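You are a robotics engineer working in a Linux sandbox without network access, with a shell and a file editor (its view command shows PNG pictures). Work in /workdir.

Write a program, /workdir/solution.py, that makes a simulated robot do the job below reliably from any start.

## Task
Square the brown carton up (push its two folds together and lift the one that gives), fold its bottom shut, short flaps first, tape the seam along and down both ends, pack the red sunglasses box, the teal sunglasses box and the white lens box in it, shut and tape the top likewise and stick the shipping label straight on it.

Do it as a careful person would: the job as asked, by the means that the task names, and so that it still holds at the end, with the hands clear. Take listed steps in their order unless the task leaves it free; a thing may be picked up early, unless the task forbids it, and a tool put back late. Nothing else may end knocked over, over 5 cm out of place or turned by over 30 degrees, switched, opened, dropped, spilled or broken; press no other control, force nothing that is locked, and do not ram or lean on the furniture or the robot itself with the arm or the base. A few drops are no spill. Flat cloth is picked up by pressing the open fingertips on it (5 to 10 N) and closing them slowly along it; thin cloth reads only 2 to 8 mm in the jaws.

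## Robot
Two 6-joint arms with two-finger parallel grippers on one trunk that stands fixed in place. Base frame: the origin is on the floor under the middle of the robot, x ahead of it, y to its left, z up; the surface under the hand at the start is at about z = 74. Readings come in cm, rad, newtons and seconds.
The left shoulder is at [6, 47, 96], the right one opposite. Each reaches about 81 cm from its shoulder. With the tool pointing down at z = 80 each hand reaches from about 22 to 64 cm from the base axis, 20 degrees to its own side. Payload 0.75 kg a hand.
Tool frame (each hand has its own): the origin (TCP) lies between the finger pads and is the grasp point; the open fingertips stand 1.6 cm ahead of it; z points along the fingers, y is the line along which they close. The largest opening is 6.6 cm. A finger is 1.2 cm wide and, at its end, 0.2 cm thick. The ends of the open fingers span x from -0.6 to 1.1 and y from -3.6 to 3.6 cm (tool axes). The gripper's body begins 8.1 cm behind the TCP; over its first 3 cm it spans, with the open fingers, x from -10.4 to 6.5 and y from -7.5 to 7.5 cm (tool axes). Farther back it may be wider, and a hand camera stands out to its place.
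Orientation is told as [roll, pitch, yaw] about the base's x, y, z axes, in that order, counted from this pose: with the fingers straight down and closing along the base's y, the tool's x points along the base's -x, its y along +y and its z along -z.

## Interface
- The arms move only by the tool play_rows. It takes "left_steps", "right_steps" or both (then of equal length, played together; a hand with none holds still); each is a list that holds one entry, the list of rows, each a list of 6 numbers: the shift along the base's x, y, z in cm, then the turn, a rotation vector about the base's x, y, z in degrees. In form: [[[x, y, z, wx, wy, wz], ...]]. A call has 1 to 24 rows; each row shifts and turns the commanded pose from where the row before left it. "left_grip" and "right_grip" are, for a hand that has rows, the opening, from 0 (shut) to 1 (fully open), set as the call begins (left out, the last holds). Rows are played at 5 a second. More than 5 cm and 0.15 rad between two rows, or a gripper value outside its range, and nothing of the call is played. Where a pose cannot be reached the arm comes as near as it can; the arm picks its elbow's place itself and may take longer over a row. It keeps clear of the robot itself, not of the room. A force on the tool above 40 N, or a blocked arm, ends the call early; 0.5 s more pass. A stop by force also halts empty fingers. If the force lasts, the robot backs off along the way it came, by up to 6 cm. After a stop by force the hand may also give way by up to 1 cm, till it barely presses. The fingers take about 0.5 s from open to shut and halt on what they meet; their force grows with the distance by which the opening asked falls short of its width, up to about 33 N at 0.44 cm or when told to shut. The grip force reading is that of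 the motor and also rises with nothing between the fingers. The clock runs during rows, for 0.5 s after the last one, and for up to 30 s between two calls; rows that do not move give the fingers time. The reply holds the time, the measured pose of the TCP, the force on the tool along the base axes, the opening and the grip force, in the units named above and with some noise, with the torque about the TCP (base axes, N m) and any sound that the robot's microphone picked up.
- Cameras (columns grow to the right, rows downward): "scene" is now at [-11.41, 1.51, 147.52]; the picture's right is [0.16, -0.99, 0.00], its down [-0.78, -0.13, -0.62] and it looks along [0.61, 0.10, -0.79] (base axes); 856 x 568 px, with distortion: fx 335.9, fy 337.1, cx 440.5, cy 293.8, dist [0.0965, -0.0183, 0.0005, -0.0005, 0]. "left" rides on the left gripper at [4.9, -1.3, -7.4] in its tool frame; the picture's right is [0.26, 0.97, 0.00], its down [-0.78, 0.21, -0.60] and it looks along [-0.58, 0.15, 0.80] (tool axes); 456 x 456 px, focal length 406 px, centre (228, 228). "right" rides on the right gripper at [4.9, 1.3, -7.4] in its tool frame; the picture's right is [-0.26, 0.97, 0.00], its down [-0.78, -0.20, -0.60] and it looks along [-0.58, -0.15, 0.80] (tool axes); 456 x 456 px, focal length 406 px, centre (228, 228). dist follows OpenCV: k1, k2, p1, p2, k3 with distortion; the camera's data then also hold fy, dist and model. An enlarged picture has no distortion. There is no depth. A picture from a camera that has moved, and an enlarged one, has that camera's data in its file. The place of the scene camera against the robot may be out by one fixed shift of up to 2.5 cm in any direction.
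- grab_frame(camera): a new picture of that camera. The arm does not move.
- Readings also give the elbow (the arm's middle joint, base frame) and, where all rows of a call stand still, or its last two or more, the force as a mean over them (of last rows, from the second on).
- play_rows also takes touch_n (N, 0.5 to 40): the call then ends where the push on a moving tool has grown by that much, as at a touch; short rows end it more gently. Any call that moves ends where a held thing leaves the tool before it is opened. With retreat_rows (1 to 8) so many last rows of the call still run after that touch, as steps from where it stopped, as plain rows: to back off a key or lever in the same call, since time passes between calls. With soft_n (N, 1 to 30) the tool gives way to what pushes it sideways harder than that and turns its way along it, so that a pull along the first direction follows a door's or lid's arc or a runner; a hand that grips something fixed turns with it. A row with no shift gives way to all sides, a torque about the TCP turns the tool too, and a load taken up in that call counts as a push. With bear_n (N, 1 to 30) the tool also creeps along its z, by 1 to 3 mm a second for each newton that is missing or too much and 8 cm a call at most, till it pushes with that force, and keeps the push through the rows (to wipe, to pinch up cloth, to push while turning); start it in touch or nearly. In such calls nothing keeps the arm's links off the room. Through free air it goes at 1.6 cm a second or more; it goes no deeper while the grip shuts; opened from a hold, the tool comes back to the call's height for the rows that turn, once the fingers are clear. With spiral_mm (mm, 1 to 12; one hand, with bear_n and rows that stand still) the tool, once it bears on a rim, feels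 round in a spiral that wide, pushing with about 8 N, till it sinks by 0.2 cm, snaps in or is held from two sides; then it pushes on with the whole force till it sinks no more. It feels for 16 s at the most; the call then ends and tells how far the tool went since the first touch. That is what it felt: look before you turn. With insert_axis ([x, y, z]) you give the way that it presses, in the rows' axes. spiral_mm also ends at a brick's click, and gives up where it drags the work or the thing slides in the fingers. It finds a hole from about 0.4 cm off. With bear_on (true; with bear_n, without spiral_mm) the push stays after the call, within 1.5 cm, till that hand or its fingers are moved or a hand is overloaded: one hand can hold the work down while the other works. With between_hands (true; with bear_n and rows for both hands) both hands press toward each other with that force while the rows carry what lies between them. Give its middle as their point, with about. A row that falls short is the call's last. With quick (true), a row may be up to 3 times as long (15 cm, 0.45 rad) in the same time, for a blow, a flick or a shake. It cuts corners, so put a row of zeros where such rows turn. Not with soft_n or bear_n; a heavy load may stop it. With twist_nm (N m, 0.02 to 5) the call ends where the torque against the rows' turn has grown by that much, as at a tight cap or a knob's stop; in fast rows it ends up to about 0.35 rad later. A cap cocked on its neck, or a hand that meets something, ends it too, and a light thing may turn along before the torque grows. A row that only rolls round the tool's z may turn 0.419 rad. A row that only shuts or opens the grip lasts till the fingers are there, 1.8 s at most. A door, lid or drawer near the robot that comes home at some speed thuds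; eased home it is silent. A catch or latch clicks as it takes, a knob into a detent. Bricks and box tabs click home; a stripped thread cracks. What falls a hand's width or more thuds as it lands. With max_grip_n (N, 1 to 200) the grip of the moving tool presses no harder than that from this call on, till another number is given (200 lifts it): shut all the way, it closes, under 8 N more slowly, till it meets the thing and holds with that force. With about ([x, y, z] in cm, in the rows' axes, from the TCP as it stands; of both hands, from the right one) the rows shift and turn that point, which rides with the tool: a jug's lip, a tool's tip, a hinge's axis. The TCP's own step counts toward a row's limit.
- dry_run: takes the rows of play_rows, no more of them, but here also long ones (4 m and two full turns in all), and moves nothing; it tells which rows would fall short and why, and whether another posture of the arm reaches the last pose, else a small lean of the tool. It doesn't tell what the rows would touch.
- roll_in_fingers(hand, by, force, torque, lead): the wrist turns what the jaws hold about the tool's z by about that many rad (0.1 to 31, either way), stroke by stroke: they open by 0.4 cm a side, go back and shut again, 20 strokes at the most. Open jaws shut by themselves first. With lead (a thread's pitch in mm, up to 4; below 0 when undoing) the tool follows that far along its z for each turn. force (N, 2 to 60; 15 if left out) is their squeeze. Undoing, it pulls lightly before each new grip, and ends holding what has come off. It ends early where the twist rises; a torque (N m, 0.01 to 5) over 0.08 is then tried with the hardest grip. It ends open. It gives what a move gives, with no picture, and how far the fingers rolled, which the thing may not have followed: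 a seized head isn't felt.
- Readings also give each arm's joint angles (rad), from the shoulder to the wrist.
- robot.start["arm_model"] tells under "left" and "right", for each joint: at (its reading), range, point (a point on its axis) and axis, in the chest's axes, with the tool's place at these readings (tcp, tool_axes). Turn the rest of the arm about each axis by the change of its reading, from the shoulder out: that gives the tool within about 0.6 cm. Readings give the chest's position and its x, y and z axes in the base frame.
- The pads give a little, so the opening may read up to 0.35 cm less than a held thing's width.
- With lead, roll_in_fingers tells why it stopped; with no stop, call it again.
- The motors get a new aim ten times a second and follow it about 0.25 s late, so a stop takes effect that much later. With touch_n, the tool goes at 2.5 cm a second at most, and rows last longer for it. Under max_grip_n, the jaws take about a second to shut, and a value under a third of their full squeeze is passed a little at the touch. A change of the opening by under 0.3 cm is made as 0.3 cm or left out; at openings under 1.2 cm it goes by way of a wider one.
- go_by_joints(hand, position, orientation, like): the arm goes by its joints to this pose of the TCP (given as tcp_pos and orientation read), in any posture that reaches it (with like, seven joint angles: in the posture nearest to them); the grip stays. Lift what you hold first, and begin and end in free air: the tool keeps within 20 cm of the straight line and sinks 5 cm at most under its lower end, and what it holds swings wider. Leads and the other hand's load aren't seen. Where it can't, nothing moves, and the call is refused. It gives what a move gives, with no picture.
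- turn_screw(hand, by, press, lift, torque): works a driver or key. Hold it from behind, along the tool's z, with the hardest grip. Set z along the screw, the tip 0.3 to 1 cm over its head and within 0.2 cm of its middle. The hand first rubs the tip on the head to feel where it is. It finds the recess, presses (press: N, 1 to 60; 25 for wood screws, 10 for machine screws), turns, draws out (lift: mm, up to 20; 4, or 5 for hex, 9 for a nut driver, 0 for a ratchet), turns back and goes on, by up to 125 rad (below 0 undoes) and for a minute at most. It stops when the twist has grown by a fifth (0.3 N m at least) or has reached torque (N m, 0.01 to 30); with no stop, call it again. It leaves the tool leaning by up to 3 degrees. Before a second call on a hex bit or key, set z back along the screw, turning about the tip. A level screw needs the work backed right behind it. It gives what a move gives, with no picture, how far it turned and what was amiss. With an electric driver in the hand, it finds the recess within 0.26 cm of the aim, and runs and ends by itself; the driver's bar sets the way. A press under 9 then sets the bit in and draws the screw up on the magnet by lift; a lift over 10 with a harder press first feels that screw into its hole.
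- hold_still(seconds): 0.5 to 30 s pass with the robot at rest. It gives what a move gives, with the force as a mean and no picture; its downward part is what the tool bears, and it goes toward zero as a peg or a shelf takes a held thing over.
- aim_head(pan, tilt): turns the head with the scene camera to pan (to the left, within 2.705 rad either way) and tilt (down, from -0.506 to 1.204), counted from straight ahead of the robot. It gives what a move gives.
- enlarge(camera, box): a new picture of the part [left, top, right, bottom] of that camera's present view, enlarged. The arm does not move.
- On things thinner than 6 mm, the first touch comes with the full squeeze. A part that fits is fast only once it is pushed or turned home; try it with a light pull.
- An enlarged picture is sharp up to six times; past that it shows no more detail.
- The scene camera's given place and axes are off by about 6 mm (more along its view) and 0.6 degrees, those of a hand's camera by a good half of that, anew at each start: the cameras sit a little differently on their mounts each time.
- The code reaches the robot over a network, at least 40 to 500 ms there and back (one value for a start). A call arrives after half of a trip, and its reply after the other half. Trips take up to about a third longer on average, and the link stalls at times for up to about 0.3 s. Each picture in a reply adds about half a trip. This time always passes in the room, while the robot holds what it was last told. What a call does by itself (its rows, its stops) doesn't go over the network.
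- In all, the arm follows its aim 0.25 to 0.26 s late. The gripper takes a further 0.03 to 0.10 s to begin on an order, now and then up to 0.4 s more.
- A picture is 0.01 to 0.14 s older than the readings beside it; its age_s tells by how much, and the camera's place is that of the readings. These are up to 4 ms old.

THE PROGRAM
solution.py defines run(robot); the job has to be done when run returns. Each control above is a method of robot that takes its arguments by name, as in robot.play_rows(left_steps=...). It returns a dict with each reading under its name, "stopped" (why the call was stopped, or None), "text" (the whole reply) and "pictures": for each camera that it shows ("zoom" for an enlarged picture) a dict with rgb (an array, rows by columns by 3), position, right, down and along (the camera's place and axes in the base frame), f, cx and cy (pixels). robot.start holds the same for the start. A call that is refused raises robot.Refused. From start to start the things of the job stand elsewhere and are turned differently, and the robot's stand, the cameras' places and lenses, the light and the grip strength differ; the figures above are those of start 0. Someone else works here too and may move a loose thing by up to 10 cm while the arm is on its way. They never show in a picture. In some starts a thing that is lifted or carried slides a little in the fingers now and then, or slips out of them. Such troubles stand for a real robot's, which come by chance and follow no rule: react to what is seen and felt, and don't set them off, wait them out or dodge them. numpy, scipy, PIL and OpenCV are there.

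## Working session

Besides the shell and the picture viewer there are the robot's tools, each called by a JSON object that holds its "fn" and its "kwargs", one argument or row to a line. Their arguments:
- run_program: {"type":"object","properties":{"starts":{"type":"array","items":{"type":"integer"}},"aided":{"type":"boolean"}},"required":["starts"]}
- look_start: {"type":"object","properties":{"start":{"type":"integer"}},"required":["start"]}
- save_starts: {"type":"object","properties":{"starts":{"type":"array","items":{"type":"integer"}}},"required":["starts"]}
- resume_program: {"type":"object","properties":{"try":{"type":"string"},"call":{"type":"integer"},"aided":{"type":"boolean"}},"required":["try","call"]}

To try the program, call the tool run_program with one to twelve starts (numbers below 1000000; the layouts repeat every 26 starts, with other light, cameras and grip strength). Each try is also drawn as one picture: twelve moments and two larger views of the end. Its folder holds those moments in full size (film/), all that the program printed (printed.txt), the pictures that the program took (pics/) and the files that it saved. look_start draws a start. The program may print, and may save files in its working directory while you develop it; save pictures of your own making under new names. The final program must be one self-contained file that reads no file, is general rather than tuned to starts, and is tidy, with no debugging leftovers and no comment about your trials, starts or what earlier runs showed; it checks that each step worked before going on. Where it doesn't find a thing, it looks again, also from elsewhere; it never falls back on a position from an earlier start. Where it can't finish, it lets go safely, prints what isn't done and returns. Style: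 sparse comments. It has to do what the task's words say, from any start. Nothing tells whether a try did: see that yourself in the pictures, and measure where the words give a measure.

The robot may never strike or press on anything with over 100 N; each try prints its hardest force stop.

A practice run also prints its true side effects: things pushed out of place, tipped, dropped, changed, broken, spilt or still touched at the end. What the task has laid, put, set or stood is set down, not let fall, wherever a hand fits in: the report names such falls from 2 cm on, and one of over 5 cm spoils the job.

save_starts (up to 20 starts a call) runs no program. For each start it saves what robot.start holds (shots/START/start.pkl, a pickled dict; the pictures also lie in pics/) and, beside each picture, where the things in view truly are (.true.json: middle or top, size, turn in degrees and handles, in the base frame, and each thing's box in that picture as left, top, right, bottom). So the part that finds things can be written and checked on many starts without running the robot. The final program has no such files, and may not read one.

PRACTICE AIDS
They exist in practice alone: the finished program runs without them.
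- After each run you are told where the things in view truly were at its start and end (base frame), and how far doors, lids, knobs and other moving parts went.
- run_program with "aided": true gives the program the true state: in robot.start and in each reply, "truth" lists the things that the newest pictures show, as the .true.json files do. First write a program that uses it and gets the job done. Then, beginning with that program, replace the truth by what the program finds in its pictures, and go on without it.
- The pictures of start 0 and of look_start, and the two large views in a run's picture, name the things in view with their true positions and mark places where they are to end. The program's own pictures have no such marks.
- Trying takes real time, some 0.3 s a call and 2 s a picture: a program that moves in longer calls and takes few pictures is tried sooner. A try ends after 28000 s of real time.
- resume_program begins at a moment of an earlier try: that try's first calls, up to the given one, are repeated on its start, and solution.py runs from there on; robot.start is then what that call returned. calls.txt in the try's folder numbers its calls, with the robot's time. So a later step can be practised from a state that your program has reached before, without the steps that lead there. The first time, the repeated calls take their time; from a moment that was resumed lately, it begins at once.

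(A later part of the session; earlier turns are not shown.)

{"fn": "run_program", "kwargs": {
  "starts": [108,109,110,111,112,113,114,115,116,117,118,119]
}}

```text
start 108: the program ran to its end; ended at 3659 s after 1884 calls; force stops 0; side effects: none; picture: runs/120_start108/film.png
truly, at the start (base frame, cm): red sunglasses box middle [37.1, 0.4, 76.1], turned -27.0 degrees; brown carton inside top [36.0, -23.1, 82.8], turned -90.0 degrees; teal sunglasses box middle [41.9, 16.7, 76.1], turned -28.0 degrees; white lens box middle [53.2, -1.4, 76.0], turned 95.0 degrees; shipping label middle [57.3, 12.8, 81.5], turned -73.0 degrees; brown carton front bottom flap middle [31.1, -23.1, 74.2], turned to 0.0 degrees (shut 90.0, open 0.0); brown carton left bottom flap middle [31.5, -19.6, 74.9], turned to 0.0 degrees (shut 90.0, open 0.0); brown carton back bottom flap middle [31.0, -40.1, 75.2], turned to 0.0 degrees (shut 90.0, open 0.0); brown carton left wall middle [40.5, -19.7, 74.9], turned to 2.0 degrees (shut 90.0, open 0.0); brown carton back wall middle [40.4, -40.2, 75.2], turned to 178.0 degrees (shut 90.0, open 0.0); brown carton front top flap middle [49.9, -23.2, 74.2], turned to 0.0 degrees (shut 90.0, open 0.0); brown carton left top flap middle [49.5, -19.7, 74.9], turned to 0.0 degrees (shut 90.0, open 0.0); brown carton back top flap middle [49.8, -40.2, 75.2], turned to 0.0 degrees (shut 90.0, open 0.0); label feeder middle [59.8, 13.5, 77.7], turned -73.0 degrees
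truly, at the end (base frame, cm): brown carton middle [43.5, -8.2, 79.2], turned -43.0 degrees; shipping label middle [34.5, -17.1, 84.5], turned -133.0 degrees; red tape gun middle [49.6, -62.5, 76.9], turned 15.0 degrees; brown carton back top flap middle [34.7, -17.8, 84.3], turned to 90.1 degrees (shut 90.0, open 0.0); brown carton back wall middle [31.7, -20.9, 79.2], turned to 90.3 degrees (shut 90.0, open 0.0); brown carton right top flap middle [43.3, -19.9, 83.9], turned to 89.9 degrees (shut 90.0, open 0.0); brown carton right wall middle [46.5, -22.9, 79.2], turned to 89.7 degrees (shut 90.0, open 0.0)
truly, parts that move: brown carton front bottom flap turns from 90 (shut) to 0 (open) degrees: 0 at the start, -2.5 to 90.3 on the way, 90 at the end; brown carton left bottom flap turns from 90 (shut) to 0 (open) degrees: 0 at the start, -15.5 to 126.3 on the way, 89.7 at the end; brown carton back bottom flap turns from 90 (shut) to 0 (open) degrees: 0 at the start, -14.5 to 90.3 on the way, 90 at the end; brown carton left wall turns from 90 (shut) to 0 (open) degrees: 2 at the start, 2 to 126.4 on the way, 89.7 at the end; brown carton back wall turns from 90 (shut) to 0 (open) degrees: 178 at the start, 53.6 to 178 on the way, 90.3 at the end; brown carton front top flap turns from 90 (shut) to 0 (open) degrees: 0 at the start, -4.9 to 90.3 on the way, 90.2 at the end; brown carton left top flap turns from 90 (shut) to 0 (open) degrees: 0 at the start, -4.3 to 124.6 on the way, 89.9 at the end; brown carton back top flap turns from 90 (shut) to 0 (open) degrees: 0 at the start, -3.5 to 90.3 on the way, 90.1 at the end
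prepare: the white box isn't where it was
tape: stopped in row 20 (right hand): the held thing left the tool; the commanded pose is now the measured one
Not done: tape a seam from end to end

start 109: the program crashed; ended at 1662 s after 803 calls; force stops 0; side effects: none; picture: runs/120_start109/film.png
truly, at the start (base frame, cm): brown carton middle [49.9, -6.0, 74.2], turned -90.0 degrees; red sunglasses box middle [38.6, 12.4, 76.1], turned -156.0 degrees; brown carton inside top [45.4, -6.0, 82.8], turned -90.0 degrees; teal sunglasses box middle [40.8, 28.2, 76.1], turned 39.0 degrees; white lens box middle [66.0, 11.1, 76.0], turned -141.0 degrees; shipping label middle [65.9, 24.0, 81.5], turned -90.0 degrees; brown carton left bottom flap middle [40.9, -2.5, 74.9], turned to 0.0 degrees (shut 90.0, open 0.0); brown carton front bottom flap middle [40.5, -6.0, 74.2], turned to 0.0 degrees (shut 90.0, open 0.0); brown carton left wall middle [49.9, -2.5, 74.9], turned to 2.0 degrees (shut 90.0, open 0.0); brown carton back bottom flap middle [40.5, -23.0, 75.2], turned to 0.0 degrees (shut 90.0, open 0.0); brown carton right bottom flap middle [40.9, -26.5, 74.5], turned to -0.0 degrees (shut 90.0, open 0.0); brown carton back wall middle [49.9, -23.0, 75.2], turned to 178.0 degrees (shut 90.0, open 0.0); brown carton left top flap middle [58.9, -2.5, 74.9], turned to 0.0 degrees (shut 90.0, open 0.0); brown carton front top flap middle [59.3, -6.0, 74.2], turned to 0.0 degrees (shut 90.0, open 0.0); brown carton back top flap middle [59.3, -23.0, 75.2], turned to 0.0 degrees (shut 90.0, open 0.0); label feeder middle [68.5, 24.0, 77.7], turned -90.0 degrees
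truly, at the end (base frame, cm): brown carton middle [47.3, 8.0, 79.2], turned -61.0 degrees; red sunglasses box middle [39.4, 41.6, 76.1], turned -180.0 degrees; teal sunglasses box middle [40.8, 28.2, 76.1], turned 39.0 degrees; white lens box middle [56.5, 41.2, 76.0], turned -165.0 degrees; shipping label middle [65.9, 24.0, 81.5], turned -90.0 degrees; brown carton left top flap middle [33.8, 14.4, 88.2], turned to -0.1 degrees (shut 90.0, open 0.0)
truly, parts that move: brown carton left bottom flap turns from 90 (shut) to 0 (open) degrees: 0 at the start, -13.9 to 128.6 on the way, 89.9 at the end; brown carton front bottom flap turns from 90 (shut) to 0 (open) degrees: 0 at the start, -11.9 to 90.3 on the way, 90 at the end; brown carton left wall turns from 90 (shut) to 0 (open) degrees: 2 at the start, 2 to 128.3 on the way, 89.6 at the end; brown carton back bottom flap turns from 90 (shut) to 0 (open) degrees: 0 at the start, -14.7 to 90.3 on the way, 90.2 at the end; brown carton right bottom flap turns from 90 (shut) to 0 (open) degrees: -0 at the start, -0.8 to 131.9 on the way, 89.9 at the end; brown carton back wall turns from 90 (shut) to 0 (open) degrees: 178 at the start, 51.7 to 178 on the way, 90.4 at the end; brown carton left top flap turns from 90 (shut) to 0 (open) degrees: 0 at the start, -0.8 to 3.1 on the way, -0.1 at the end; brown carton front top flap turns from 90 (shut) to 0 (open) degrees: 0 at the start, -5.2 to 2.9 on the way, -0.7 at the end
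prepare: stopped in row 5 (left hand): the held thing left the tool; the commanded pose is now the measured one
tape: stopped in row 12 (right hand): the held thing left the tool; the commanded pose is now the measured one
tidy: the tape gun isn't to be seen
tidy: the tape gun isn't to be seen
tidy: the tape gun isn't to be seen
tidy: the tape gun isn't to be seen
tidy: the tape gun isn't to be seen
tidy: the tape gun isn't to be seen
tidy: the tape gun isn't to be seen
Traceback (most recent call last):
  File "solution.py", line 2756, in run
    undone = Job(robot).work()
  File "solution.py", line 2743, in work
    self.persist(step, rounds)
    ~~~~~~~~~~~~^^^^^^^^^^^^^^
  File "solution.py", line 2719, in persist
    if step():
       ~~~~^^
  File "solution.py", line 2655, in fill
    self.find_boxes(missing)
    ~~~~~~~~~~~~~~~^^^^^^^^^
  File "solution.py", line 1496, in find_boxes
    avoid = [self.items[name].block(1.5) for name in ("gun", "feeder")] + [block(K.middle, K.axes, (24, 17, 11))] * (not K.lies)
             ~~~~~~~~~~^^^^^^
KeyError: 'gun'

start 110: the program ran to its end; ended at 2311 s after 1114 calls; force stops 0; side effects: none; picture: runs/120_start110/film.png
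truly, at the start (base frame, cm): red sunglasses box middle [35.3, 15.3, 76.1], turned -17.0 degrees; brown carton inside top [29.2, -7.0, 82.8], turned -94.0 degrees; teal sunglasses box middle [34.1, 31.2, 76.1], turned 171.0 degrees; white lens box middle [56.8, 9.3, 76.0], turned 125.0 degrees; shipping label middle [56.7, 26.7, 81.5], turned -102.0 degrees; brown carton left wall middle [33.9, -3.8, 74.9], turned to 2.0 degrees (shut 90.0, open 0.0); brown carton left top flap middle [42.9, -4.4, 74.9], turned to 0.0 degrees (shut 90.0, open 0.0); brown carton front top flap middle [43.0, -7.9, 74.2], turned to 0.0 degrees (shut 90.0, open 0.0); brown carton left bottom flap middle [25.0, -3.2, 74.9], turned to 0.0 degrees (shut 90.0, open 0.0); brown carton front bottom flap middle [24.3, -6.7, 74.2], turned to 0.0 degrees (shut 90.0, open 0.0); brown carton back wall middle [32.5, -24.2, 75.2], turned to 178.0 degrees (shut 90.0, open 0.0); brown carton back top flap middle [41.9, -24.9, 75.2], turned to 0.0 degrees (shut 90.0, open 0.0); brown carton back bottom flap middle [23.2, -23.6, 75.2], turned to 0.0 degrees (shut 90.0, open 0.0); label feeder middle [59.2, 26.2, 77.7], turned -102.0 degrees
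truly, at the end (base frame, cm): brown carton middle [43.1, -8.2, 79.2], turned -39.0 degrees; shipping label middle [35.0, -17.9, 84.5], turned -130.0 degrees; brown carton back top flap middle [35.0, -18.5, 84.3], turned to 90.1 degrees (shut 90.0, open 0.0); brown carton back wall middle [32.3, -21.8, 79.2], turned to 90.5 degrees (shut 90.0, open 0.0); red tape gun middle [52.1, -42.5, 76.9], turned 16.0 degrees; brown carton right top flap middle [43.8, -20.0, 83.9], turned to 89.9 degrees (shut 90.0, open 0.0)
truly, parts that move: brown carton left wall turns from 90 (shut) to 0 (open) degrees: 2 at the start, 2 to 130.8 on the way, 89.5 at the end; brown carton left top flap turns from 90 (shut) to 0 (open) degrees: 0 at the start, -2.7 to 124.6 on the way, 89.9 at the end; brown carton front top flap turns from 90 (shut) to 0 (open) degrees: 0 at the start, -4.3 to 90.3 on the way, 90.2 at the end; brown carton left bottom flap turns from 90 (shut) to 0 (open) degrees: 0 at the start, -15.2 to 126.9 on the way, 89.7 at the end; brown carton front bottom flap turns from 90 (shut) to 0 (open) degrees: 0 at the start, -1.5 to 90.3 on the way, 90 at the end; brown carton back wall turns from 90 (shut) to 0 (open) degrees: 178 at the start, 49.2 to 178 on the way, 90.5 at the end; brown carton back top flap turns from 90 (shut) to 0 (open) degrees: 0 at the start, -1.6 to 90.3 on the way, 90.1 at the end; brown carton back bottom flap turns from 90 (shut) to 0 (open) degrees: 0 at the start, -17.3 to 90.3 on the way, 90 at the end
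prepare: stopped in row 5 (left hand): the held thing left the tool; the commanded pose is now the measured one
tape: stopped in row 17 (right hand): the held thing left the tool; the commanded pose is now the measured one
The carton is packed, taped and labelled.

start 111: the program ran to its end; ended at 2386 s after 1218 calls; force stops 0; side effects: none; picture: runs/120_start111/film.png
truly, at the start (base frame, cm): brown carton middle [45.2, -9.2, 74.2], turned -114.0 degrees; red sunglasses box middle [37.7, 12.0, 76.1], turned -19.0 degrees; brown carton inside top [41.2, -7.4, 82.8], turned -114.0 degrees; teal sunglasses box middle [42.5, 31.5, 76.1], turned -176.0 degrees; white lens box middle [57.3, 10.0, 76.0], turned -144.0 degrees; shipping label middle [60.6, 25.7, 81.5], turned -78.0 degrees; brown carton left bottom flap middle [38.4, -2.4, 74.9], turned to 0.0 degrees (shut 90.0, open 0.0); brown carton front bottom flap middle [36.7, -5.4, 74.2], turned to 0.0 degrees (shut 90.0, open 0.0); brown carton back bottom flap middle [29.8, -21.0, 75.2], turned to 0.0 degrees (shut 90.0, open 0.0); label feeder middle [63.1, 26.2, 77.7], turned -78.0 degrees; brown carton left wall middle [46.7, -6.0, 74.9], turned to 2.0 degrees (shut 90.0, open 0.0); brown carton back wall middle [38.4, -24.8, 75.2], turned to 178.0 degrees (shut 90.0, open 0.0); brown carton left top flap middle [54.9, -9.6, 74.9], turned to 0.0 degrees (shut 90.0, open 0.0); brown carton front top flap middle [53.8, -13.0, 74.2], turned to 0.0 degrees (shut 90.0, open 0.0); brown carton back top flap middle [46.9, -28.5, 75.2], turned to 0.0 degrees (shut 90.0, open 0.0)
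truly, at the end (base frame, cm): brown carton middle [42.7, -7.0, 79.2], turned -40.0 degrees; shipping label middle [34.2, -15.9, 84.5], turned -127.0 degrees; red tape gun middle [49.3, -46.2, 76.9], turned 16.0 degrees; brown carton back top flap middle [34.4, -17.1, 84.3], turned to 90.0 degrees (shut 90.0, open 0.0); brown carton back wall middle [31.7, -20.4, 79.2], turned to 90.3 degrees (shut 90.0, open 0.0); brown carton right top flap middle [43.3, -18.7, 83.9], turned to 89.9 degrees (shut 90.0, open 0.0)
truly, parts that move: brown carton left bottom flap turns from 90 (shut) to 0 (open) degrees: 0 at the start, -13.4 to 127.3 on the way, 89.7 at the end; brown carton front bottom flap turns from 90 (shut) to 0 (open) degrees: 0 at the start, -4.4 to 90.3 on the way, 90 at the end; brown carton back bottom flap turns from 90 (shut) to 0 (open) degrees: 0 at the start, -16.4 to 90.3 on the way, 90 at the end; brown carton left wall turns from 90 (shut) to 0 (open) degrees: 2 at the start, 2 to 130.3 on the way, 89.7 at the end; brown carton back wall turns from 90 (shut) to 0 (open) degrees: 178 at the start, 49.7 to 178 on the way, 90.3 at the end; brown carton left top flap turns from 90 (shut) to 0 (open) degrees: 0 at the start, -2.6 to 124.4 on the way, 89.9 at the end; brown carton front top flap turns from 90 (shut) to 0 (open) degrees: 0 at the start, -5.6 to 90.3 on the way, 90.2 at the end; brown carton back top flap turns from 90 (shut) to 0 (open) degrees: 0 at the start, -3 to 90.3 on the way, 90 at the end
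tape: stopped in row 8 (right hand): the held thing left the tool; the commanded pose is now the measured one
The carton is packed, taped and labelled.

start 112: the program ran to its end; ended at 2692 s after 1110 calls; force stops 0; side effects: none; picture: runs/120_start112/film.png
truly, at the start (base frame, cm): brown carton middle [34.6, -18.0, 74.2], turned -81.0 degrees; red sunglasses box middle [54.0, 15.4, 76.1], turned 93.0 degrees; brown carton inside top [30.2, -18.8, 82.8], turned -81.0 degrees; teal sunglasses box middle [35.2, 6.8, 76.1], turned -70.0 degrees; white lens box middle [50.8, 1.2, 76.0], turned -177.0 degrees; shipping label middle [63.0, 13.2, 81.5], turned -93.0 degrees; brown carton left wall middle [34.0, -14.6, 74.9], turned to 2.0 degrees (shut 90.0, open 0.0); brown carton left top flap middle [42.9, -13.1, 74.9], turned to 0.0 degrees (shut 90.0, open 0.0); brown carton front top flap middle [43.8, -16.5, 74.2], turned to 0.0 degrees (shut 90.0, open 0.0); brown carton left bottom flap middle [25.1, -16.0, 74.9], turned to 0.0 degrees (shut 90.0, open 0.0); brown carton front bottom flap middle [25.3, -19.6, 74.2], turned to 0.0 degrees (shut 90.0, open 0.0); brown carton back wall middle [37.3, -34.8, 75.2], turned to 178.0 degrees (shut 90.0, open 0.0); brown carton back top flap middle [46.6, -33.3, 75.2], turned to 0.0 degrees (shut 90.0, open 0.0); brown carton back bottom flap middle [28.1, -36.3, 75.2], turned to 0.0 degrees (shut 90.0, open 0.0); label feeder middle [65.6, 13.1, 77.7], turned -93.0 degrees
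truly, at the end (base frame, cm): brown carton middle [44.7, -5.8, 79.2], turned -38.0 degrees; shipping label middle [36.6, -14.7, 84.5], turned -129.0 degrees; red tape gun middle [46.8, -63.1, 76.9], turned 16.0 degrees; brown carton back wall middle [34.1, -19.5, 79.2], turned to 90.8 degrees (shut 90.0, open 0.0); brown carton back top flap middle [36.8, -16.2, 84.3], turned to 90.1 degrees (shut 90.0, open 0.0)
truly, parts that move: brown carton left wall turns from 90 (shut) to 0 (open) degrees: 2 at the start, 2 to 128.3 on the way, 89.2 at the end; brown carton left top flap turns from 90 (shut) to 0 (open) degrees: 0 at the start, -3.2 to 124.6 on the way, 89.9 at the end; brown carton front top flap turns from 90 (shut) to 0 (open) degrees: 0 at the start, -6.1 to 90.3 on the way, 90.2 at the end; brown carton left bottom flap turns from 90 (shut) to 0 (open) degrees: 0 at the start, -14.3 to 127 on the way, 89.7 at the end; brown carton front bottom flap turns from 90 (shut) to 0 (open) degrees: 0 at the start, -1.6 to 90.3 on the way, 90 at the end; brown carton back wall turns from 90 (shut) to 0 (open) degrees: 178 at the start, 51.8 to 178 on the way, 90.8 at the end; brown carton back top flap turns from 90 (shut) to 0 (open) degrees: 0 at the start, -2.2 to 90.3 on the way, 90.1 at the end; brown carton back bottom flap turns from 90 (shut) to 0 (open) degrees: 0 at the start, -20.4 to 90.3 on the way, 90 at the end
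fill: the white box isn't where it was
The carton is packed, taped and labelled.

start 113: the program ran to its end; ended at 2462 s after 1069 calls; force stops 0; side effects: none; picture: runs/120_start113/film.png
truly, at the start (base frame, cm): red sunglasses box middle [34.0, 13.1, 76.1], turned 162.0 degrees; brown carton inside top [28.3, -13.4, 82.8], turned -91.0 degrees; teal sunglasses box middle [34.0, 27.5, 76.1], turned -138.0 degrees; white lens box middle [53.1, 3.5, 76.0], turned 58.0 degrees; shipping label middle [59.8, 19.1, 81.5], turned -89.0 degrees; brown carton left bottom flap middle [23.8, -9.8, 74.9], turned to 0.0 degrees (shut 90.0, open 0.0); brown carton left wall middle [32.8, -9.9, 74.9], turned to 2.0 degrees (shut 90.0, open 0.0); brown carton front bottom flap middle [23.4, -13.3, 74.2], turned to 0.0 degrees (shut 90.0, open 0.0); brown carton left top flap middle [41.8, -10.0, 74.9], turned to 0.0 degrees (shut 90.0, open 0.0); brown carton front top flap middle [42.2, -13.5, 74.2], turned to 0.0 degrees (shut 90.0, open 0.0); brown carton back bottom flap middle [23.2, -30.3, 75.2], turned to 0.0 degrees (shut 90.0, open 0.0); brown carton back wall middle [32.6, -30.4, 75.2], turned to 178.0 degrees (shut 90.0, open 0.0); brown carton back top flap middle [42.0, -30.5, 75.2], turned to 0.0 degrees (shut 90.0, open 0.0); label feeder middle [62.4, 19.2, 77.7], turned -89.0 degrees
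truly, at the end (base frame, cm): brown carton middle [43.7, -7.4, 79.2], turned -41.0 degrees; shipping label middle [35.0, -16.8, 84.5], turned -129.0 degrees; red tape gun middle [49.9, -49.5, 76.9], turned 15.0 degrees; brown carton back top flap middle [35.2, -17.3, 84.3], turned to 90.1 degrees (shut 90.0, open 0.0); brown carton back wall middle [32.4, -20.6, 79.2], turned to 90.2 degrees (shut 90.0, open 0.0); brown carton right top flap middle [44.0, -19.1, 83.9], turned to 89.9 degrees (shut 90.0, open 0.0)
truly, parts that move: brown carton left bottom flap turns from 90 (shut) to 0 (open) degrees: 0 at the start, -16.2 to 127.4 on the way, 89.7 at the end; brown carton left wall turns from 90 (shut) to 0 (open) degrees: 2 at the start, 2 to 129.9 on the way, 89.8 at the end; brown carton front bottom flap turns from 90 (shut) to 0 (open) degrees: 0 at the start, -0.9 to 90.3 on the way, 90 at the end; brown carton left top flap turns from 90 (shut) to 0 (open) degrees: 0 at the start, -1.9 to 124.6 on the way, 89.9 at the end; brown carton front top flap turns from 90 (shut) to 0 (open) degrees: 0 at the start, -3.7 to 90.3 on the way, 90.2 at the end; brown carton back bottom flap turns from 90 (shut) to 0 (open) degrees: 0 at the start, -14.7 to 90.3 on the way, 90 at the end; brown carton back wall turns from 90 (shut) to 0 (open) degrees: 178 at the start, 50.1 to 178 on the way, 90.2 at the end; brown carton back top flap turns from 90 (shut) to 0 (open) degrees: 0 at the start, -2.6 to 90.3 on the way, 90.1 at the end
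The carton is packed, taped and labelled.

start 114: the program ran to its end; ended at 2608 s after 1228 calls; force stops 0; side effects: none; picture: runs/120_start114/film.png
truly, at the start (base frame, cm): brown carton middle [41.5, -16.8, 74.2], turned -64.0 degrees; red sunglasses box middle [39.6, 10.4, 76.1], turned 24.0 degrees; brown carton inside top [37.5, -18.7, 82.8], turned -64.0 degrees; teal sunglasses box middle [40.3, 24.4, 76.1], turned 176.0 degrees; white lens box middle [60.5, 2.2, 76.0], turned 22.0 degrees; shipping label middle [62.9, 14.1, 81.5], turned -83.0 degrees; brown carton left bottom flap middle [31.9, -17.5, 74.9], turned to 0.0 degrees (shut 90.0, open 0.0); brown carton left wall middle [40.0, -13.6, 74.9], turned to 2.0 degrees (shut 90.0, open 0.0); brown carton front bottom flap middle [33.1, -20.9, 74.2], turned to 0.0 degrees (shut 90.0, open 0.0); brown carton left top flap middle [48.1, -9.7, 74.9], turned to 0.0 degrees (shut 90.0, open 0.0); brown carton front top flap middle [50.0, -12.7, 74.2], turned to 0.0 degrees (shut 90.0, open 0.0); brown carton back bottom flap middle [40.5, -36.2, 75.2], turned to 0.0 degrees (shut 90.0, open 0.0); brown carton back wall middle [48.9, -32.1, 75.2], turned to 178.0 degrees (shut 90.0, open 0.0); brown carton back top flap middle [57.4, -28.0, 75.2], turned to 0.0 degrees (shut 90.0, open 0.0); label feeder middle [65.5, 14.4, 77.7], turned -83.0 degrees
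truly, at the end (base frame, cm): brown carton middle [42.6, -7.8, 79.2], turned -37.0 degrees; shipping label middle [34.5, -17.5, 84.5], turned -127.0 degrees; red tape gun middle [49.8, -54.3, 76.9], turned 14.0 degrees; brown carton back top flap middle [34.8, -18.3, 84.3], turned to 90.1 degrees (shut 90.0, open 0.0); brown carton back wall middle [32.2, -21.7, 79.2], turned to 90.6 degrees (shut 90.0, open 0.0); brown carton right top flap middle [43.6, -19.5, 83.9], turned to 89.9 degrees (shut 90.0, open 0.0)
truly, parts that move: brown carton left bottom flap turns from 90 (shut) to 0 (open) degrees: 0 at the start, -13.9 to 126.6 on the way, 89.7 at the end; brown carton left wall turns from 90 (shut) to 0 (open) degrees: 2 at the start, 2 to 129.2 on the way, 89.4 at the end; brown carton front bottom flap turns from 90 (shut) to 0 (open) degrees: 0 at the start, -2.1 to 90.3 on the way, 90 at the end; brown carton left top flap turns from 90 (shut) to 0 (open) degrees: 0 at the start, -2.3 to 124.4 on the way, 89.9 at the end; brown carton front top flap turns from 90 (shut) to 0 (open) degrees: 0 at the start, -5.2 to 90.3 on the way, 90.2 at the end; brown carton back bottom flap turns from 90 (shut) to 0 (open) degrees: 0 at the start, -20.7 to 90.3 on the way, 90 at the end; brown carton back wall turns from 90 (shut) to 0 (open) degrees: 178 at the start, 50.9 to 178 on the way, 90.6 at the end; brown carton back top flap turns from 90 (shut) to 0 (open) degrees: 0 at the start, -3.3 to 90.3 on the way, 90.1 at the end
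The carton is packed, taped and labelled.

start 115: the program ran to its end; ended at 2228 s after 1097 calls; force stops 0; side effects: none; picture: runs/120_start115/film.png
truly, at the start (base frame, cm): brown carton middle [52.0, -16.3, 74.2], turned -96.0 degrees; red sunglasses box middle [36.3, 0.8, 76.1], turned 5.0 degrees; brown carton inside top [47.6, -15.8, 82.8], turned -96.0 degrees; teal sunglasses box middle [33.9, 21.5, 76.1], turned 29.0 degrees; white lens box middle [53.4, 3.0, 76.0], turned -3.0 degrees; shipping label middle [60.9, 14.0, 81.5], turned -90.0 degrees; brown carton left bottom flap middle [43.4, -11.9, 74.9], turned to 0.0 degrees (shut 90.0, open 0.0); brown carton front bottom flap middle [42.7, -15.3, 74.2], turned to 0.0 degrees (shut 90.0, open 0.0); label feeder middle [63.5, 14.0, 77.7], turned -90.0 degrees; brown carton back bottom flap middle [40.9, -32.2, 75.2], turned to 0.0 degrees (shut 90.0, open 0.0); brown carton left wall middle [52.4, -12.8, 74.9], turned to 2.0 degrees (shut 90.0, open 0.0); brown carton right bottom flap middle [40.9, -35.8, 74.5], turned to -0.0 degrees (shut 90.0, open 0.0)
truly, at the end (base frame, cm): brown carton middle [43.6, -7.2, 79.2], turned -37.0 degrees; shipping label middle [35.9, -16.8, 84.5], turned -126.0 degrees; red tape gun middle [48.0, -56.9, 76.9], turned 10.0 degrees; brown carton back top flap middle [35.7, -17.6, 84.3], turned to 90.1 degrees (shut 90.0, open 0.0); brown carton back wall middle [33.0, -21.0, 79.2], turned to 90.1 degrees (shut 90.0, open 0.0); brown carton right top flap middle [44.6, -18.9, 83.9], turned to 89.9 degrees (shut 90.0, open 0.0)
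truly, parts that move: brown carton left bottom flap turns from 90 (shut) to 0 (open) degrees: 0 at the start, -16.4 to 126.3 on the way, 89.7 at the end; brown carton front bottom flap turns from 90 (shut) to 0 (open) degrees: 0 at the start, -1.7 to 90.3 on the way, 90 at the end; brown carton back bottom flap turns from 90 (shut) to 0 (open) degrees: 0 at the start, -21 to 90.3 on the way, 90 at the end; brown carton left wall turns from 90 (shut) to 0 (open) degrees: 2 at the start, 2 to 128.8 on the way, 89.9 at the end; brown carton right bottom flap turns from 90 (shut) to 0 (open) degrees: -0 at the start, -2.4 to 133.1 on the way, 89.7 at the end; brown carton back wall turns from 90 (shut) to 0 (open) degrees: 178 at the start, 51.2 to 178 on the way, 90.1 at the end; brown carton left top flap turns from 90 (shut) to 0 (open) degrees: 0 at the start, -2.3 to 124.6 on the way, 89.9 at the end; brown carton front top flap turns from 90 (shut) to 0 (open) degrees: 0 at the start, -6.6 to 90.3 on the way, 90.2 at the end
The carton is packed, taped and labelled.

start 116: the program ran to its end; ended at 2550 s after 1279 calls; force stops 0; side effects: none; picture: runs/120_start116/film.png
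truly, at the start (base frame, cm): brown carton middle [42.9, -26.6, 74.2], turned -78.0 degrees; red sunglasses box middle [52.6, -5.2, 76.1], turned 14.0 degrees; brown carton inside top [38.6, -27.5, 82.8], turned -78.0 degrees; teal sunglasses box middle [33.4, 7.8, 76.1], turned -60.0 degrees; white lens box middle [45.9, 10.3, 76.0], turned 35.0 degrees; shipping label middle [62.6, 12.6, 81.5], turned -87.0 degrees; brown carton left wall middle [42.2, -23.2, 74.9], turned to 2.0 degrees (shut 90.0, open 0.0); brown carton left bottom flap middle [33.4, -25.0, 74.9], turned to 0.0 degrees (shut 90.0, open 0.0); brown carton left top flap middle [51.0, -21.3, 74.9], turned to 0.0 degrees (shut 90.0, open 0.0); brown carton front bottom flap middle [33.8, -28.6, 74.2], turned to 0.0 degrees (shut 90.0, open 0.0); brown carton front top flap middle [52.1, -24.6, 74.2], turned to 0.0 degrees (shut 90.0, open 0.0); brown carton back wall middle [46.5, -43.2, 75.2], turned to 178.0 degrees (shut 90.0, open 0.0); brown carton back bottom flap middle [37.3, -45.2, 75.2], turned to 0.0 degrees (shut 90.0, open 0.0); brown carton back top flap middle [55.7, -41.3, 75.2], turned to 0.0 degrees (shut 90.0, open 0.0); carton leaflet middle [80.8, -19.3, 87.3], turned -91.0 degrees; red tape gun middle [53.4, -61.3, 76.9], turned -13.0 degrees
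truly, at the end (base frame, cm): brown carton middle [43.8, -9.1, 79.2], turned -40.0 degrees; red sunglasses box middle [37.9, -10.3, 76.8], turned -41.0 degrees; brown carton inside top [38.2, -15.8, 74.8], turned -40.0 degrees; teal sunglasses box middle [32.2, -17.2, 76.8], turned -39.0 degrees; white lens box middle [44.5, -21.7, 76.7], turned -39.0 degrees; shipping label middle [62.6, 12.6, 81.5], turned -87.0 degrees; brown carton back top flap middle [35.0, -19.9, 86.9], turned to 52.8 degrees (shut 90.0, open 0.0); brown carton back wall middle [32.8, -22.6, 79.2], turned to 90.6 degrees (shut 90.0, open 0.0); brown carton right top flap middle [44.3, -20.9, 84.1], turned to 87.9 degrees (shut 90.0, open 0.0); brown carton right wall middle [47.6, -23.6, 79.2], turned to 89.4 degrees (shut 90.0, open 0.0)
truly, parts that move: brown carton left wall turns from 90 (shut) to 0 (open) degrees: 2 at the start, 2 to 128.6 on the way, 89.4 at the end; brown carton left bottom flap turns from 90 (shut) to 0 (open) degrees: 0 at the start, -15.6 to 126.8 on the way, 89.7 at the end; brown carton left top flap turns from 90 (shut) to 0 (open) degrees: 0 at the start, -2.8 to 124.5 on the way, 87.9 at the end; brown carton front bottom flap turns from 90 (shut) to 0 (open) degrees: 0 at the start, -7.6 to 90.3 on the way, 90 at the end; brown carton front top flap turns from 90 (shut) to 0 (open) degrees: 0 at the start, -5.4 to 90.3 on the way, 52.9 at the end; brown carton back wall turns from 90 (shut) to 0 (open) degrees: 178 at the start, 51.4 to 178 on the way, 90.6 at the end; brown carton back bottom flap turns from 90 (shut) to 0 (open) degrees: 0 at the start, -15.8 to 90.6 on the way, 90 at the end; brown carton back top flap turns from 90 (shut) to 0 (open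) degrees: 0 at the start, -2.2 to 90.3 on the way, 52.8 at the end
tape: stopped in row 24 (right hand): the held thing left the tool; the commanded pose is now the measured one
tape: stopped in row 1 (right hand): the arm was blocked (hand on something outside); the commanded pose is now the measured one
tape: stopped in row 18 (right hand): the held thing left the tool; the commanded pose is now the measured one
tidy: the right arm finds no way to work there
tidy: the right arm finds no way to work there
tidy: the right arm finds no way to work there
tidy: the right arm finds no way to work there
tidy: the right arm finds no way to work there
tidy: the right arm finds no way to work there
tidy: the right arm finds no way to work there
tape: the right arm finds no way to work there
tape: the right arm finds no way to work there
tape: the right arm finds no way to work there
tape: the right arm finds no way to work there
tape: the right arm finds no way to work there
tape: the right arm finds no way to work there
tape: the right arm finds no way to work there
Not done: put the tape gun back; tape the top (the right arm finds no way to work there); stick the label on

start 117: the program ran to its end; ended at 2405 s after 1263 calls; force stops 0; side effects: none; picture: runs/120_start117/film.png
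truly, at the start (base frame, cm): brown carton middle [38.5, -19.9, 74.2], turned -85.0 degrees; red sunglasses box middle [39.8, -3.1, 76.1], turned 0.0 degrees; brown carton inside top [34.1, -20.3, 82.8], turned -85.0 degrees; teal sunglasses box middle [44.4, 14.4, 76.1], turned 98.0 degrees; white lens box middle [32.5, 6.3, 76.0], turned -103.0 degrees; shipping label middle [56.5, 7.6, 81.5], turned -54.0 degrees; brown carton left wall middle [38.2, -16.4, 74.9], turned to 2.0 degrees (shut 90.0, open 0.0); brown carton left bottom flap middle [29.2, -17.2, 74.9], turned to 0.0 degrees (shut 90.0, open 0.0); brown carton front bottom flap middle [29.1, -20.7, 74.2], turned to 0.0 degrees (shut 90.0, open 0.0); brown carton back wall middle [39.9, -36.8, 75.2], turned to 178.0 degrees (shut 90.0, open 0.0); brown carton back bottom flap middle [30.6, -37.6, 75.2], turned to 0.0 degrees (shut 90.0, open 0.0); brown carton left top flap middle [47.2, -15.6, 74.9], turned to 0.0 degrees (shut 90.0, open 0.0); brown carton front top flap middle [47.8, -19.1, 74.2], turned to 0.0 degrees (shut 90.0, open 0.0); label feeder middle [58.6, 9.1, 77.7], turned -54.0 degrees; brown carton back top flap middle [49.3, -36.0, 75.2], turned to 0.0 degrees (shut 90.0, open 0.0); carton leaflet middle [73.5, -28.1, 87.3], turned -98.0 degrees
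truly, at the end (base frame, cm): brown carton middle [40.4, -8.1, 79.2], turned -22.0 degrees; shipping label middle [33.2, -5.8, 84.5], turned -112.0 degrees; red tape gun middle [40.8, -66.6, 76.9], turned -6.0 degrees; brown carton back top flap middle [35.7, -20.2, 84.3], turned to 89.9 degrees (shut 90.0, open 0.0); brown carton back wall middle [34.1, -24.2, 79.2], turned to 90.5 degrees (shut 90.0, open 0.0); brown carton right top flap middle [44.6, -19.1, 83.9], turned to 89.9 degrees (shut 90.0, open 0.0)
truly, parts that move: brown carton left wall turns from 90 (shut) to 0 (open) degrees: 2 at the start, 2 to 133.5 on the way, 89.5 at the end; brown carton left bottom flap turns from 90 (shut) to 0 (open) degrees: 0 at the start, -14.9 to 127 on the way, 89.7 at the end; brown carton front bottom flap turns from 90 (shut) to 0 (open) degrees: 0 at the start, -1.1 to 90.3 on the way, 90 at the end; brown carton back wall turns from 90 (shut) to 0 (open) degrees: 178 at the start, 46.5 to 178 on the way, 90.5 at the end; brown carton back bottom flap turns from 90 (shut) to 0 (open) degrees: 0 at the start, -24.6 to 90.3 on the way, 90 at the end; brown carton left top flap turns from 90 (shut) to 0 (open) degrees: 0 at the start, -3.7 to 124.6 on the way, 89.9 at the end; brown carton front top flap turns from 90 (shut) to 0 (open) degrees: 0 at the start, -3.7 to 90.3 on the way, 90.1 at the end; brown carton back top flap turns from 90 (shut) to 0 (open) degrees: 0 at the start, -2.8 to 90.3 on the way, 89.9 at the end
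stick: stopped in row 8 (left hand): the arm was blocked (hand on something outside); the commanded pose is now the measured one
stick: a pose is out of reach
The carton is packed, taped and labelled.

start 118: the program ran to its end; ended at 2518 s after 1288 calls; force stops 0; side effects: none; picture: runs/120_start118/film.png
truly, at the start (base frame, cm): brown carton middle [49.2, -7.9, 74.2], turned -86.0 degrees; red sunglasses box middle [40.9, 12.4, 76.1], turned -17.0 degrees; brown carton inside top [44.7, -8.2, 82.8], turned -86.0 degrees; teal sunglasses box middle [56.2, 28.2, 76.1], turned -22.0 degrees; white lens box middle [38.5, 26.2, 76.0], turned -139.0 degrees; shipping label middle [70.1, 21.3, 81.5], turned -95.0 degrees; brown carton left bottom flap middle [39.9, -5.1, 74.9], turned to 0.0 degrees (shut 90.0, open 0.0); brown carton front bottom flap middle [39.8, -8.6, 74.2], turned to 0.0 degrees (shut 90.0, open 0.0); brown carton left wall middle [48.9, -4.4, 74.9], turned to 2.0 degrees (shut 90.0, open 0.0); brown carton back bottom flap middle [41.1, -25.6, 75.2], turned to 0.0 degrees (shut 90.0, open 0.0); brown carton right bottom flap middle [41.8, -29.0, 74.5], turned to -0.0 degrees (shut 90.0, open 0.0); brown carton back wall middle [50.5, -24.8, 75.2], turned to 178.0 degrees (shut 90.0, open 0.0)
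truly, at the end (base frame, cm): brown carton middle [43.6, -7.9, 79.2], turned -39.0 degrees; shipping label middle [35.2, -17.1, 84.5], turned -129.0 degrees; brown carton back top flap middle [35.4, -18.0, 84.3], turned to 90.1 degrees (shut 90.0, open 0.0); brown carton back wall middle [32.7, -21.3, 79.2], turned to 90.0 degrees (shut 90.0, open 0.0); red tape gun middle [53.7, -47.1, 76.9], turned 20.0 degrees; brown carton right top flap middle [44.2, -19.6, 83.9], turned to 89.9 degrees (shut 90.0, open 0.0)
truly, parts that move: brown carton left bottom flap turns from 90 (shut) to 0 (open) degrees: 0 at the start, -15.7 to 126.9 on the way, 89.7 at the end; brown carton front bottom flap turns from 90 (shut) to 0 (open) degrees: 0 at the start, -1.8 to 90.3 on the way, 90 at the end; brown carton left wall turns from 90 (shut) to 0 (open) degrees: 2 at the start, 2 to 128.1 on the way, 90 at the end; brown carton back bottom flap turns from 90 (shut) to 0 (open) degrees: 0 at the start, -19 to 90.3 on the way, 90 at the end; brown carton right bottom flap turns from 90 (shut) to 0 (open) degrees: -0 at the start, -1.4 to 131.1 on the way, 89.7 at the end; brown carton back wall turns from 90 (shut) to 0 (open) degrees: 178 at the start, 51.9 to 178 on the way, 90 at the end; brown carton left top flap turns from 90 (shut) to 0 (open) degrees: 0 at the start, -3.7 to 124.6 on the way, 89.9 at the end; brown carton front top flap turns from 90 (shut) to 0 (open) degrees: 0 at the start, -5.6 to 90.3 on the way, 90.2 at the end
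The carton is packed, taped and labelled.

start 119: the program ran to its end; ended at 2539 s after 1111 calls; force stops 0; side effects: none; picture: runs/120_start119/film.png
truly, at the start (base frame, cm): red sunglasses box middle [33.4, 19.5, 76.1], turned -2.0 degrees; brown carton inside top [35.4, -1.0, 82.8], turned -90.0 degrees; teal sunglasses box middle [35.8, 29.2, 76.1], turned 3.0 degrees; white lens box middle [46.1, 19.8, 76.0], turned 89.0 degrees; shipping label middle [55.9, 29.0, 81.5], turned -90.0 degrees; brown carton front bottom flap middle [30.5, -1.0, 74.2], turned to 0.0 degrees (shut 90.0, open 0.0); brown carton left wall middle [39.9, 2.5, 74.9], turned to 2.0 degrees (shut 90.0, open 0.0); brown carton left bottom flap middle [30.9, 2.5, 74.9], turned to 0.0 degrees (shut 90.0, open 0.0); brown carton back wall middle [39.9, -18.0, 75.2], turned to 178.0 degrees (shut 90.0, open 0.0); brown carton back bottom flap middle [30.5, -18.0, 75.2], turned to 0.0 degrees (shut 90.0, open 0.0); brown carton left top flap middle [48.9, 2.5, 74.9], turned to 0.0 degrees (shut 90.0, open 0.0); brown carton front top flap middle [49.3, -1.0, 74.2], turned to 0.0 degrees (shut 90.0, open 0.0); brown carton back top flap middle [49.3, -18.0, 75.2], turned to 0.0 degrees (shut 90.0, open 0.0); label feeder middle [58.5, 29.0, 77.7], turned -90.0 degrees; red tape gun middle [42.3, -42.1, 76.9], turned 10.0 degrees; carton leaflet middle [77.3, -9.5, 87.3], turned -90.0 degrees
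truly, at the end (base frame, cm): brown carton middle [43.6, -7.1, 79.2], turned -33.0 degrees; shipping label middle [35.8, -17.7, 84.5], turned -122.0 degrees; red tape gun middle [41.5, -41.2, 76.9], turned 22.0 degrees; brown carton back wall middle [34.2, -21.6, 79.2], turned to 90.3 degrees (shut 90.0, open 0.0); brown carton back top flap middle [36.5, -18.0, 84.3], turned to 90.1 degrees (shut 90.0, open 0.0); brown carton right top flap middle [45.5, -18.7, 83.9], turned to 89.9 degrees (shut 90.0, open 0.0)
truly, parts that move: brown carton front bottom flap turns from 90 (shut) to 0 (open) degrees: 0 at the start, -0.5 to 90.3 on the way, 90 at the end; brown carton left wall turns from 90 (shut) to 0 (open) degrees: 2 at the start, 2 to 132.2 on the way, 89.7 at the end; brown carton left bottom flap turns from 90 (shut) to 0 (open) degrees: 0 at the start, -14.3 to 126.6 on the way, 89.7 at the end; brown carton back wall turns from 90 (shut) to 0 (open) degrees: 178 at the start, 47.8 to 178 on the way, 90.3 at the end; brown carton back bottom flap turns from 90 (shut) to 0 (open) degrees: 0 at the start, -17.1 to 90.3 on the way, 90 at the end; brown carton left top flap turns from 90 (shut) to 0 (open) degrees: 0 at the start, -3.5 to 124.6 on the way, 89.9 at the end; brown carton front top flap turns from 90 (shut) to 0 (open) degrees: 0 at the start, -4.5 to 90.3 on the way, 90.2 at the end; brown carton back top flap turns from 90 (shut) to 0 (open) degrees: 0 at the start, -5.3 to 90.3 on the way, 90.1 at the end
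The carton is packed, taped and labelled.
```

View /workdir/runs/120_start117/film.png

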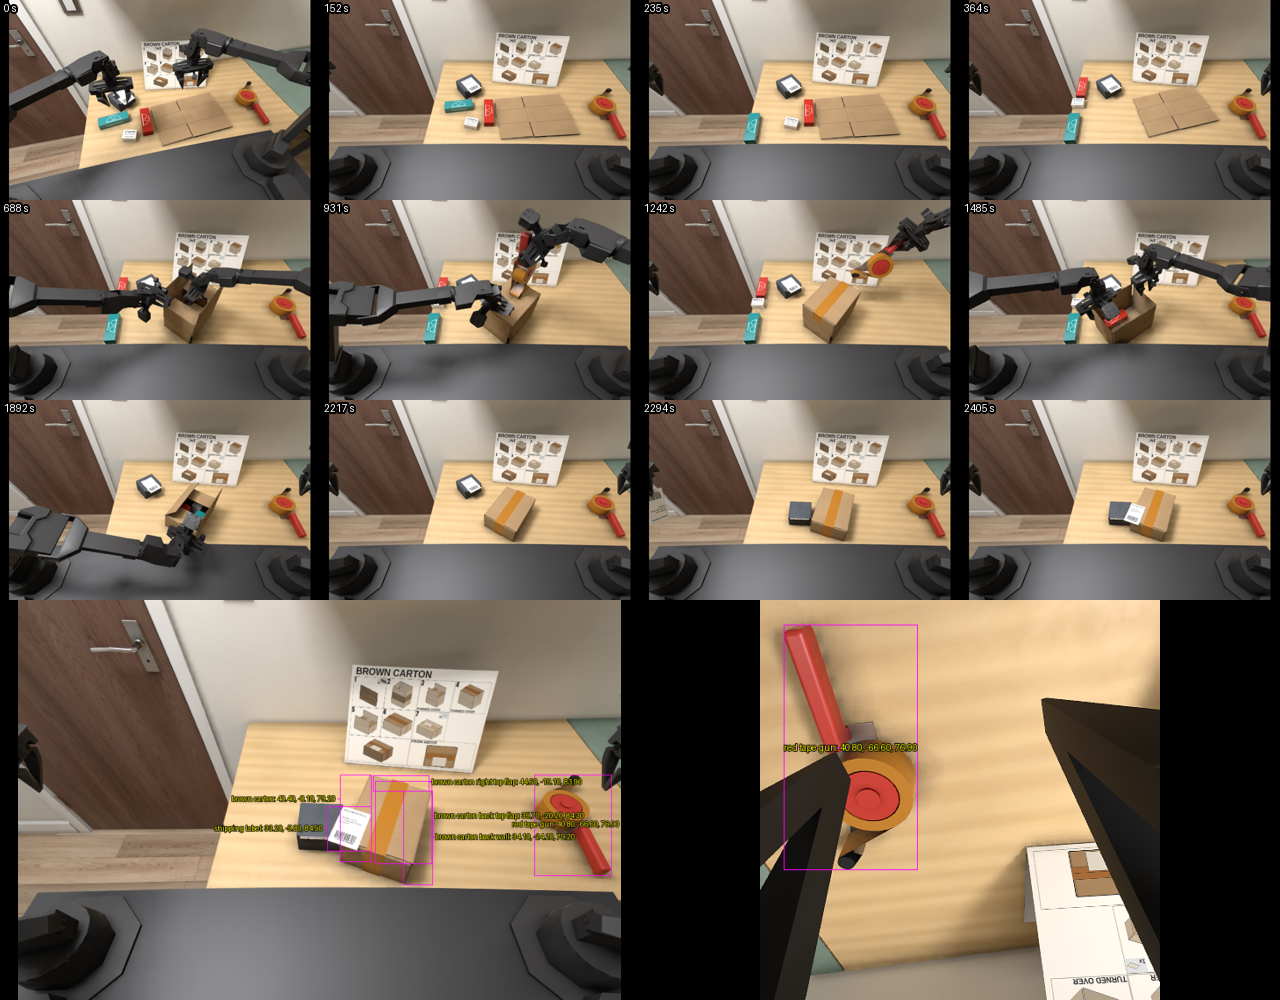

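```bash
cd /workdir && cp -r src /tmp/src_120 && cp solution.py /tmp/solution_120.py && cat src/70_label.py && ls runs/120_start117 && tail -75 runs/120_start117/calls.txt | cut -c1-220
```

```text
    # ------------------------------------------------------------ the label

    def label_place(self):
        """On one of the long top flaps, along the seam."""
        K = self.carton
        goal = Item(K.top, K.yaw + 180 * (cos(K.yaw - SEAM) > 0), LABEL)
        goal.centre = K.top - 3.8 * goal.axes[:, 1]
        return goal

    def pressing(self, goal, others=None):
        options = []
        for lean, aside, q in product((10, 20, 30, 40), range(-30, 31, 15), (1, -1)):
            R = tool(-cos(lean) * EZ - sin(lean) * goal.axes[:, 0] + sin(aside) * goal.axes[:, 1], q * goal.axes[:, 1])
            options.append((abs(lean - 20) / 60 + abs(aside) / 20, [tip(goal.at(x, 0, z), R) for x, z in ((4, 7), (2.5, 0), (-4.5, 0))]))
        return self.plan("right", options, self.around("carton"), 4.0, others)

    def take_label(self):
        """Pinches the label's free end and draws it off the feeder. A hand's camera tells its distance best, the scene camera its turn."""
        rig, goal = self.rig, self.label_place()
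        near = self.eye.sheet(self.peek("left", self.label.centre, far=26), self.label.centre, self.label.yaw) or self.label
        label = Item(near.centre, self.label.yaw, LABEL)
        grip, way = level(label.at(LABEL_BITE - LABEL[0] / 2, 0, 0), LABEL_HEIGHT), label.axes[:, 0]
        options = []
        for aside, q, dip in product(range(-45, 46, 15), (1, -1), (18, 25)):
            hold = tool(heading(aside), q * EZ)
            path = [tip(grip - back * way + up * EZ, label.axes @ turn(EY, dip) @ hold) for back, up in ((5, 8), (4, 0), (0, 0), (4, 3), (8, 10))]
            laying = merit("left", [tip(goal.at(-4.4, 0, z), goal.axes @ turn(EY, 30) @ hold) for z in (14, 0)], self.around("carton"), 3.0)
            options += [(abs(aside) / 30 + dip / 50 - min(laying, 1), path, hold)] * int(laying > 0)
        path, self.label_hold = self.plan("left", options, self.around(), 3.0)
        self.enter("left", path, 3.5)
        rig.move({"left": path[1]}, speed=6)
        rig.settle("left", path[1][0])
        rig.nudge("left", 4 * way, speed=4)
        rig.settle("left", path[2][0])
        rig.grip("left", 0, max_grip_n=200)
        self.eye.show("pinched", grip, 9)
        with suppress(Slipped):
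            rig.move({"left": path[3]}, speed=3)
        rig.move({"left": path[4]}, speed=3)

    def label_in_hand(self):
        """Shows the label to the scene camera; one that has slipped still hangs on a finger by its glue.
        Gives the hand's turn and the fingertips' place on it."""
        rig, view, options = self.rig, self.eye.scene(), []
        rig.grip("left", 0, max_grip_n=200)
        rig.load["left"] = LABEL_BALLS
        for x, y, yaw in product((38, 43), (8, 15, 22), range(-95, 0, 15)):
            pose = tip(vec(x, y, 93), turn(EZ, yaw) @ turn(EY, -8) @ self.label_hold)
            turning = min(np.abs(q - rig.joints("left")).max() for q in postures("left", *pose)[0])
            behind = view.on_plane(view.project(vec(x, y, 93) + 4 * heading(yaw)), LABEL_HEIGHT)
            crowding = max(0, 2 - clearance(rig.balls("left", pose), self.around())) + max(0, 13 - norm(behind - self.label.centre)) / 4
            options.append((turning / 60 + crowding, [pose], yaw))
        path, yaw = self.plan("left", options, self.around())
        self.enter("left", path, 0)
        rig.wait(1)
        yaw = azimuth(rig.pose("left")[1] @ self.label_hold[0])
        seen = self.eye.label_held(yaw)
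        if seen is None:
            rig.load["left"] = NO_LOAD
            return None
        along, across, twist = seen * (np.abs(seen) > (0.7, 0.7, 1.5))
        return turn(EZ, -twist) @ self.label_hold, vec(LABEL_BITE - along, -across, 0)

    def lay_label(self, hold, bite):
        """Lets the label's far end down first, and holds that while the finger comes off the glue."""
        self.keep_track()
        rig, goal, free = self.rig, self.label_place(), LABEL[0] - bite[0]
        way = goal.axes[:, 0]

        def held(droop):
            return tip(goal.at(5.6 - free * cos(droop), bite[1], free * sin(droop)), goal.axes @ turn(EY, 30) @ hold)

        press = self.pressing(goal, [arm_balls("left", *held(8), 3.0)] * 2 + [arm_balls("left", *REST["left"])])
        self.approach({"left": [shifted(held(45), 6 * EZ), held(5)]}, None)
        rig.move({"left": shifted(held(45), 2.5 * EZ)}, speed=4)
        rig.settle("left", held(45)[0] + 2.5 * EZ)
        lag = level(rig.aim["left"][0] - held(45)[0], 0)
        rig.move({"left": [shifted(held(t), lag) for t in (45, 32, 20, 10)]}, speed=2.5)
        self.enter("right", press, 4.0)
        rig.move({"right": shifted(press[1], 2 * EZ)}, speed=5)
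        rig.touch("right", -4 * EZ)
        rig.nudge("right", -1.6 * EZ, speed=3)
        self.eye.show("pressed", goal.centre, 10)
        rig.grip("left", 1.5)
        rig.load["left"] = NO_LOAD
        rig.nudge("left", -4.5 * way, speed=2)
        self.eye.show("left", goal.centre, 10)
        rig.nudge("left", -3 * way + 6 * EZ, speed=6)
        rig.nudge("right", 7 * EZ, speed=6)

    def rub_label(self, label):
        rig, press = self.rig, self.pressing(label)
        self.approach({"right": press}, 4.0)
        rig.move({"right": tip(label.at(4.5, 0, 2), press[1][1])}, speed=6)
        rig.touch("right", -4 * EZ)
        depth = rig.tip("right")[2] - label.centre[2] - 1.5
        rig.move({"right": [tip(label.at(x, 0, depth + z), press[1][1]) for x in np.linspace(4.5, -4.5, 5) for z in (3.5, 0, 0, 3.5)]}, speed=4)
        rig.nudge("right", 5 * EZ)
calls.txt
film
film.png
pics
printed.txt
solution.py
1189 2264.8 s play_rows
1190 2265.6 s play_rows
1191 2266.5 s play_rows
1192 2267.4 s go_by_joints
1193 2268.3 s play_rows
1194 2269.5 s play_rows
1195 2271.5 s play_rows
1196 2272.4 s go_by_joints
1197 2273.3 s play_rows
1198 2274.3 s play_rows
1199 2275.3 s play_rows
1200 2280.7 s play_rows
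1201 2286.0 s play_rows
1202 2289.8 s play_rows
1203 2290.8 s play_rows
1204 2291.5 s go_by_joints
1205 2292.5 s play_rows
1206 2293.5 s play_rows
1207 2293.5 s enlarge
1208 2293.9 s grab_frame
1209 2294.0 s grab_frame
1210 2294.8 s play_rows
1211 2300.2 s play_rows
1212 2303.0 s play_rows
1213 2304.6 s hold_still
1214 2304.6 s enlarge
1215 2305.0 s enlarge
1216 2310.6 s play_rows
1217 2316.2 s play_rows
1218 2321.5 s play_rows
1219 2326.9 s play_rows
1220 2328.0 s play_rows
1221 2328.1 s enlarge
1222 2329.7 s play_rows
1223 2330.5 s play_rows
1224 2333.3 s play_rows
1225 2334.6 s play_rows
1226 2337.9 s play_rows
1227 2339.7 s play_rows
1228 2342.0 s play_rows
1229 2343.6 s play_rows
1230 2344.7 s play_rows
1231 2346.1 s play_rows
1232 2347.3 s play_rows
1233 2349.1 s play_rows
1234 2351.3 s play_rows
1235 2352.5 s play_rows
1236 2353.6 s play_rows
1237 2359.0 s play_rows
1238 2359.7 s play_rows
1239 2360.6 s go_by_joints
1240 2361.6 s play_rows
1241 2362.6 s play_rows
1242 2366.0 s play_rows
1243 2366.8 s go_by_joints
1244 2367.8 s play_rows
1245 2368.7 s play_rows
1246 2368.8 s enlarge
1247 2369.1 s grab_frame
1248 2369.2 s enlarge
1249 2370.5 s play_rows
1250 2374.3 s play_rows
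1251 2374.3 s enlarge
1252 2376.2 s play_rows
1253 2378.5 s play_rows
1254 2380.3 s play_rows
1255 2385.7 s play_rows
1256 2391.0 s play_rows
1257 2396.0 s play_rows
1258 2397.1 s play_rows
1259 2398.1 s play_rows
1260 2399.1 s play_rows
1261 2400.0 s play_rows
1262 2404.0 s play_rows
1263 2404.8 s go_by_joints
```

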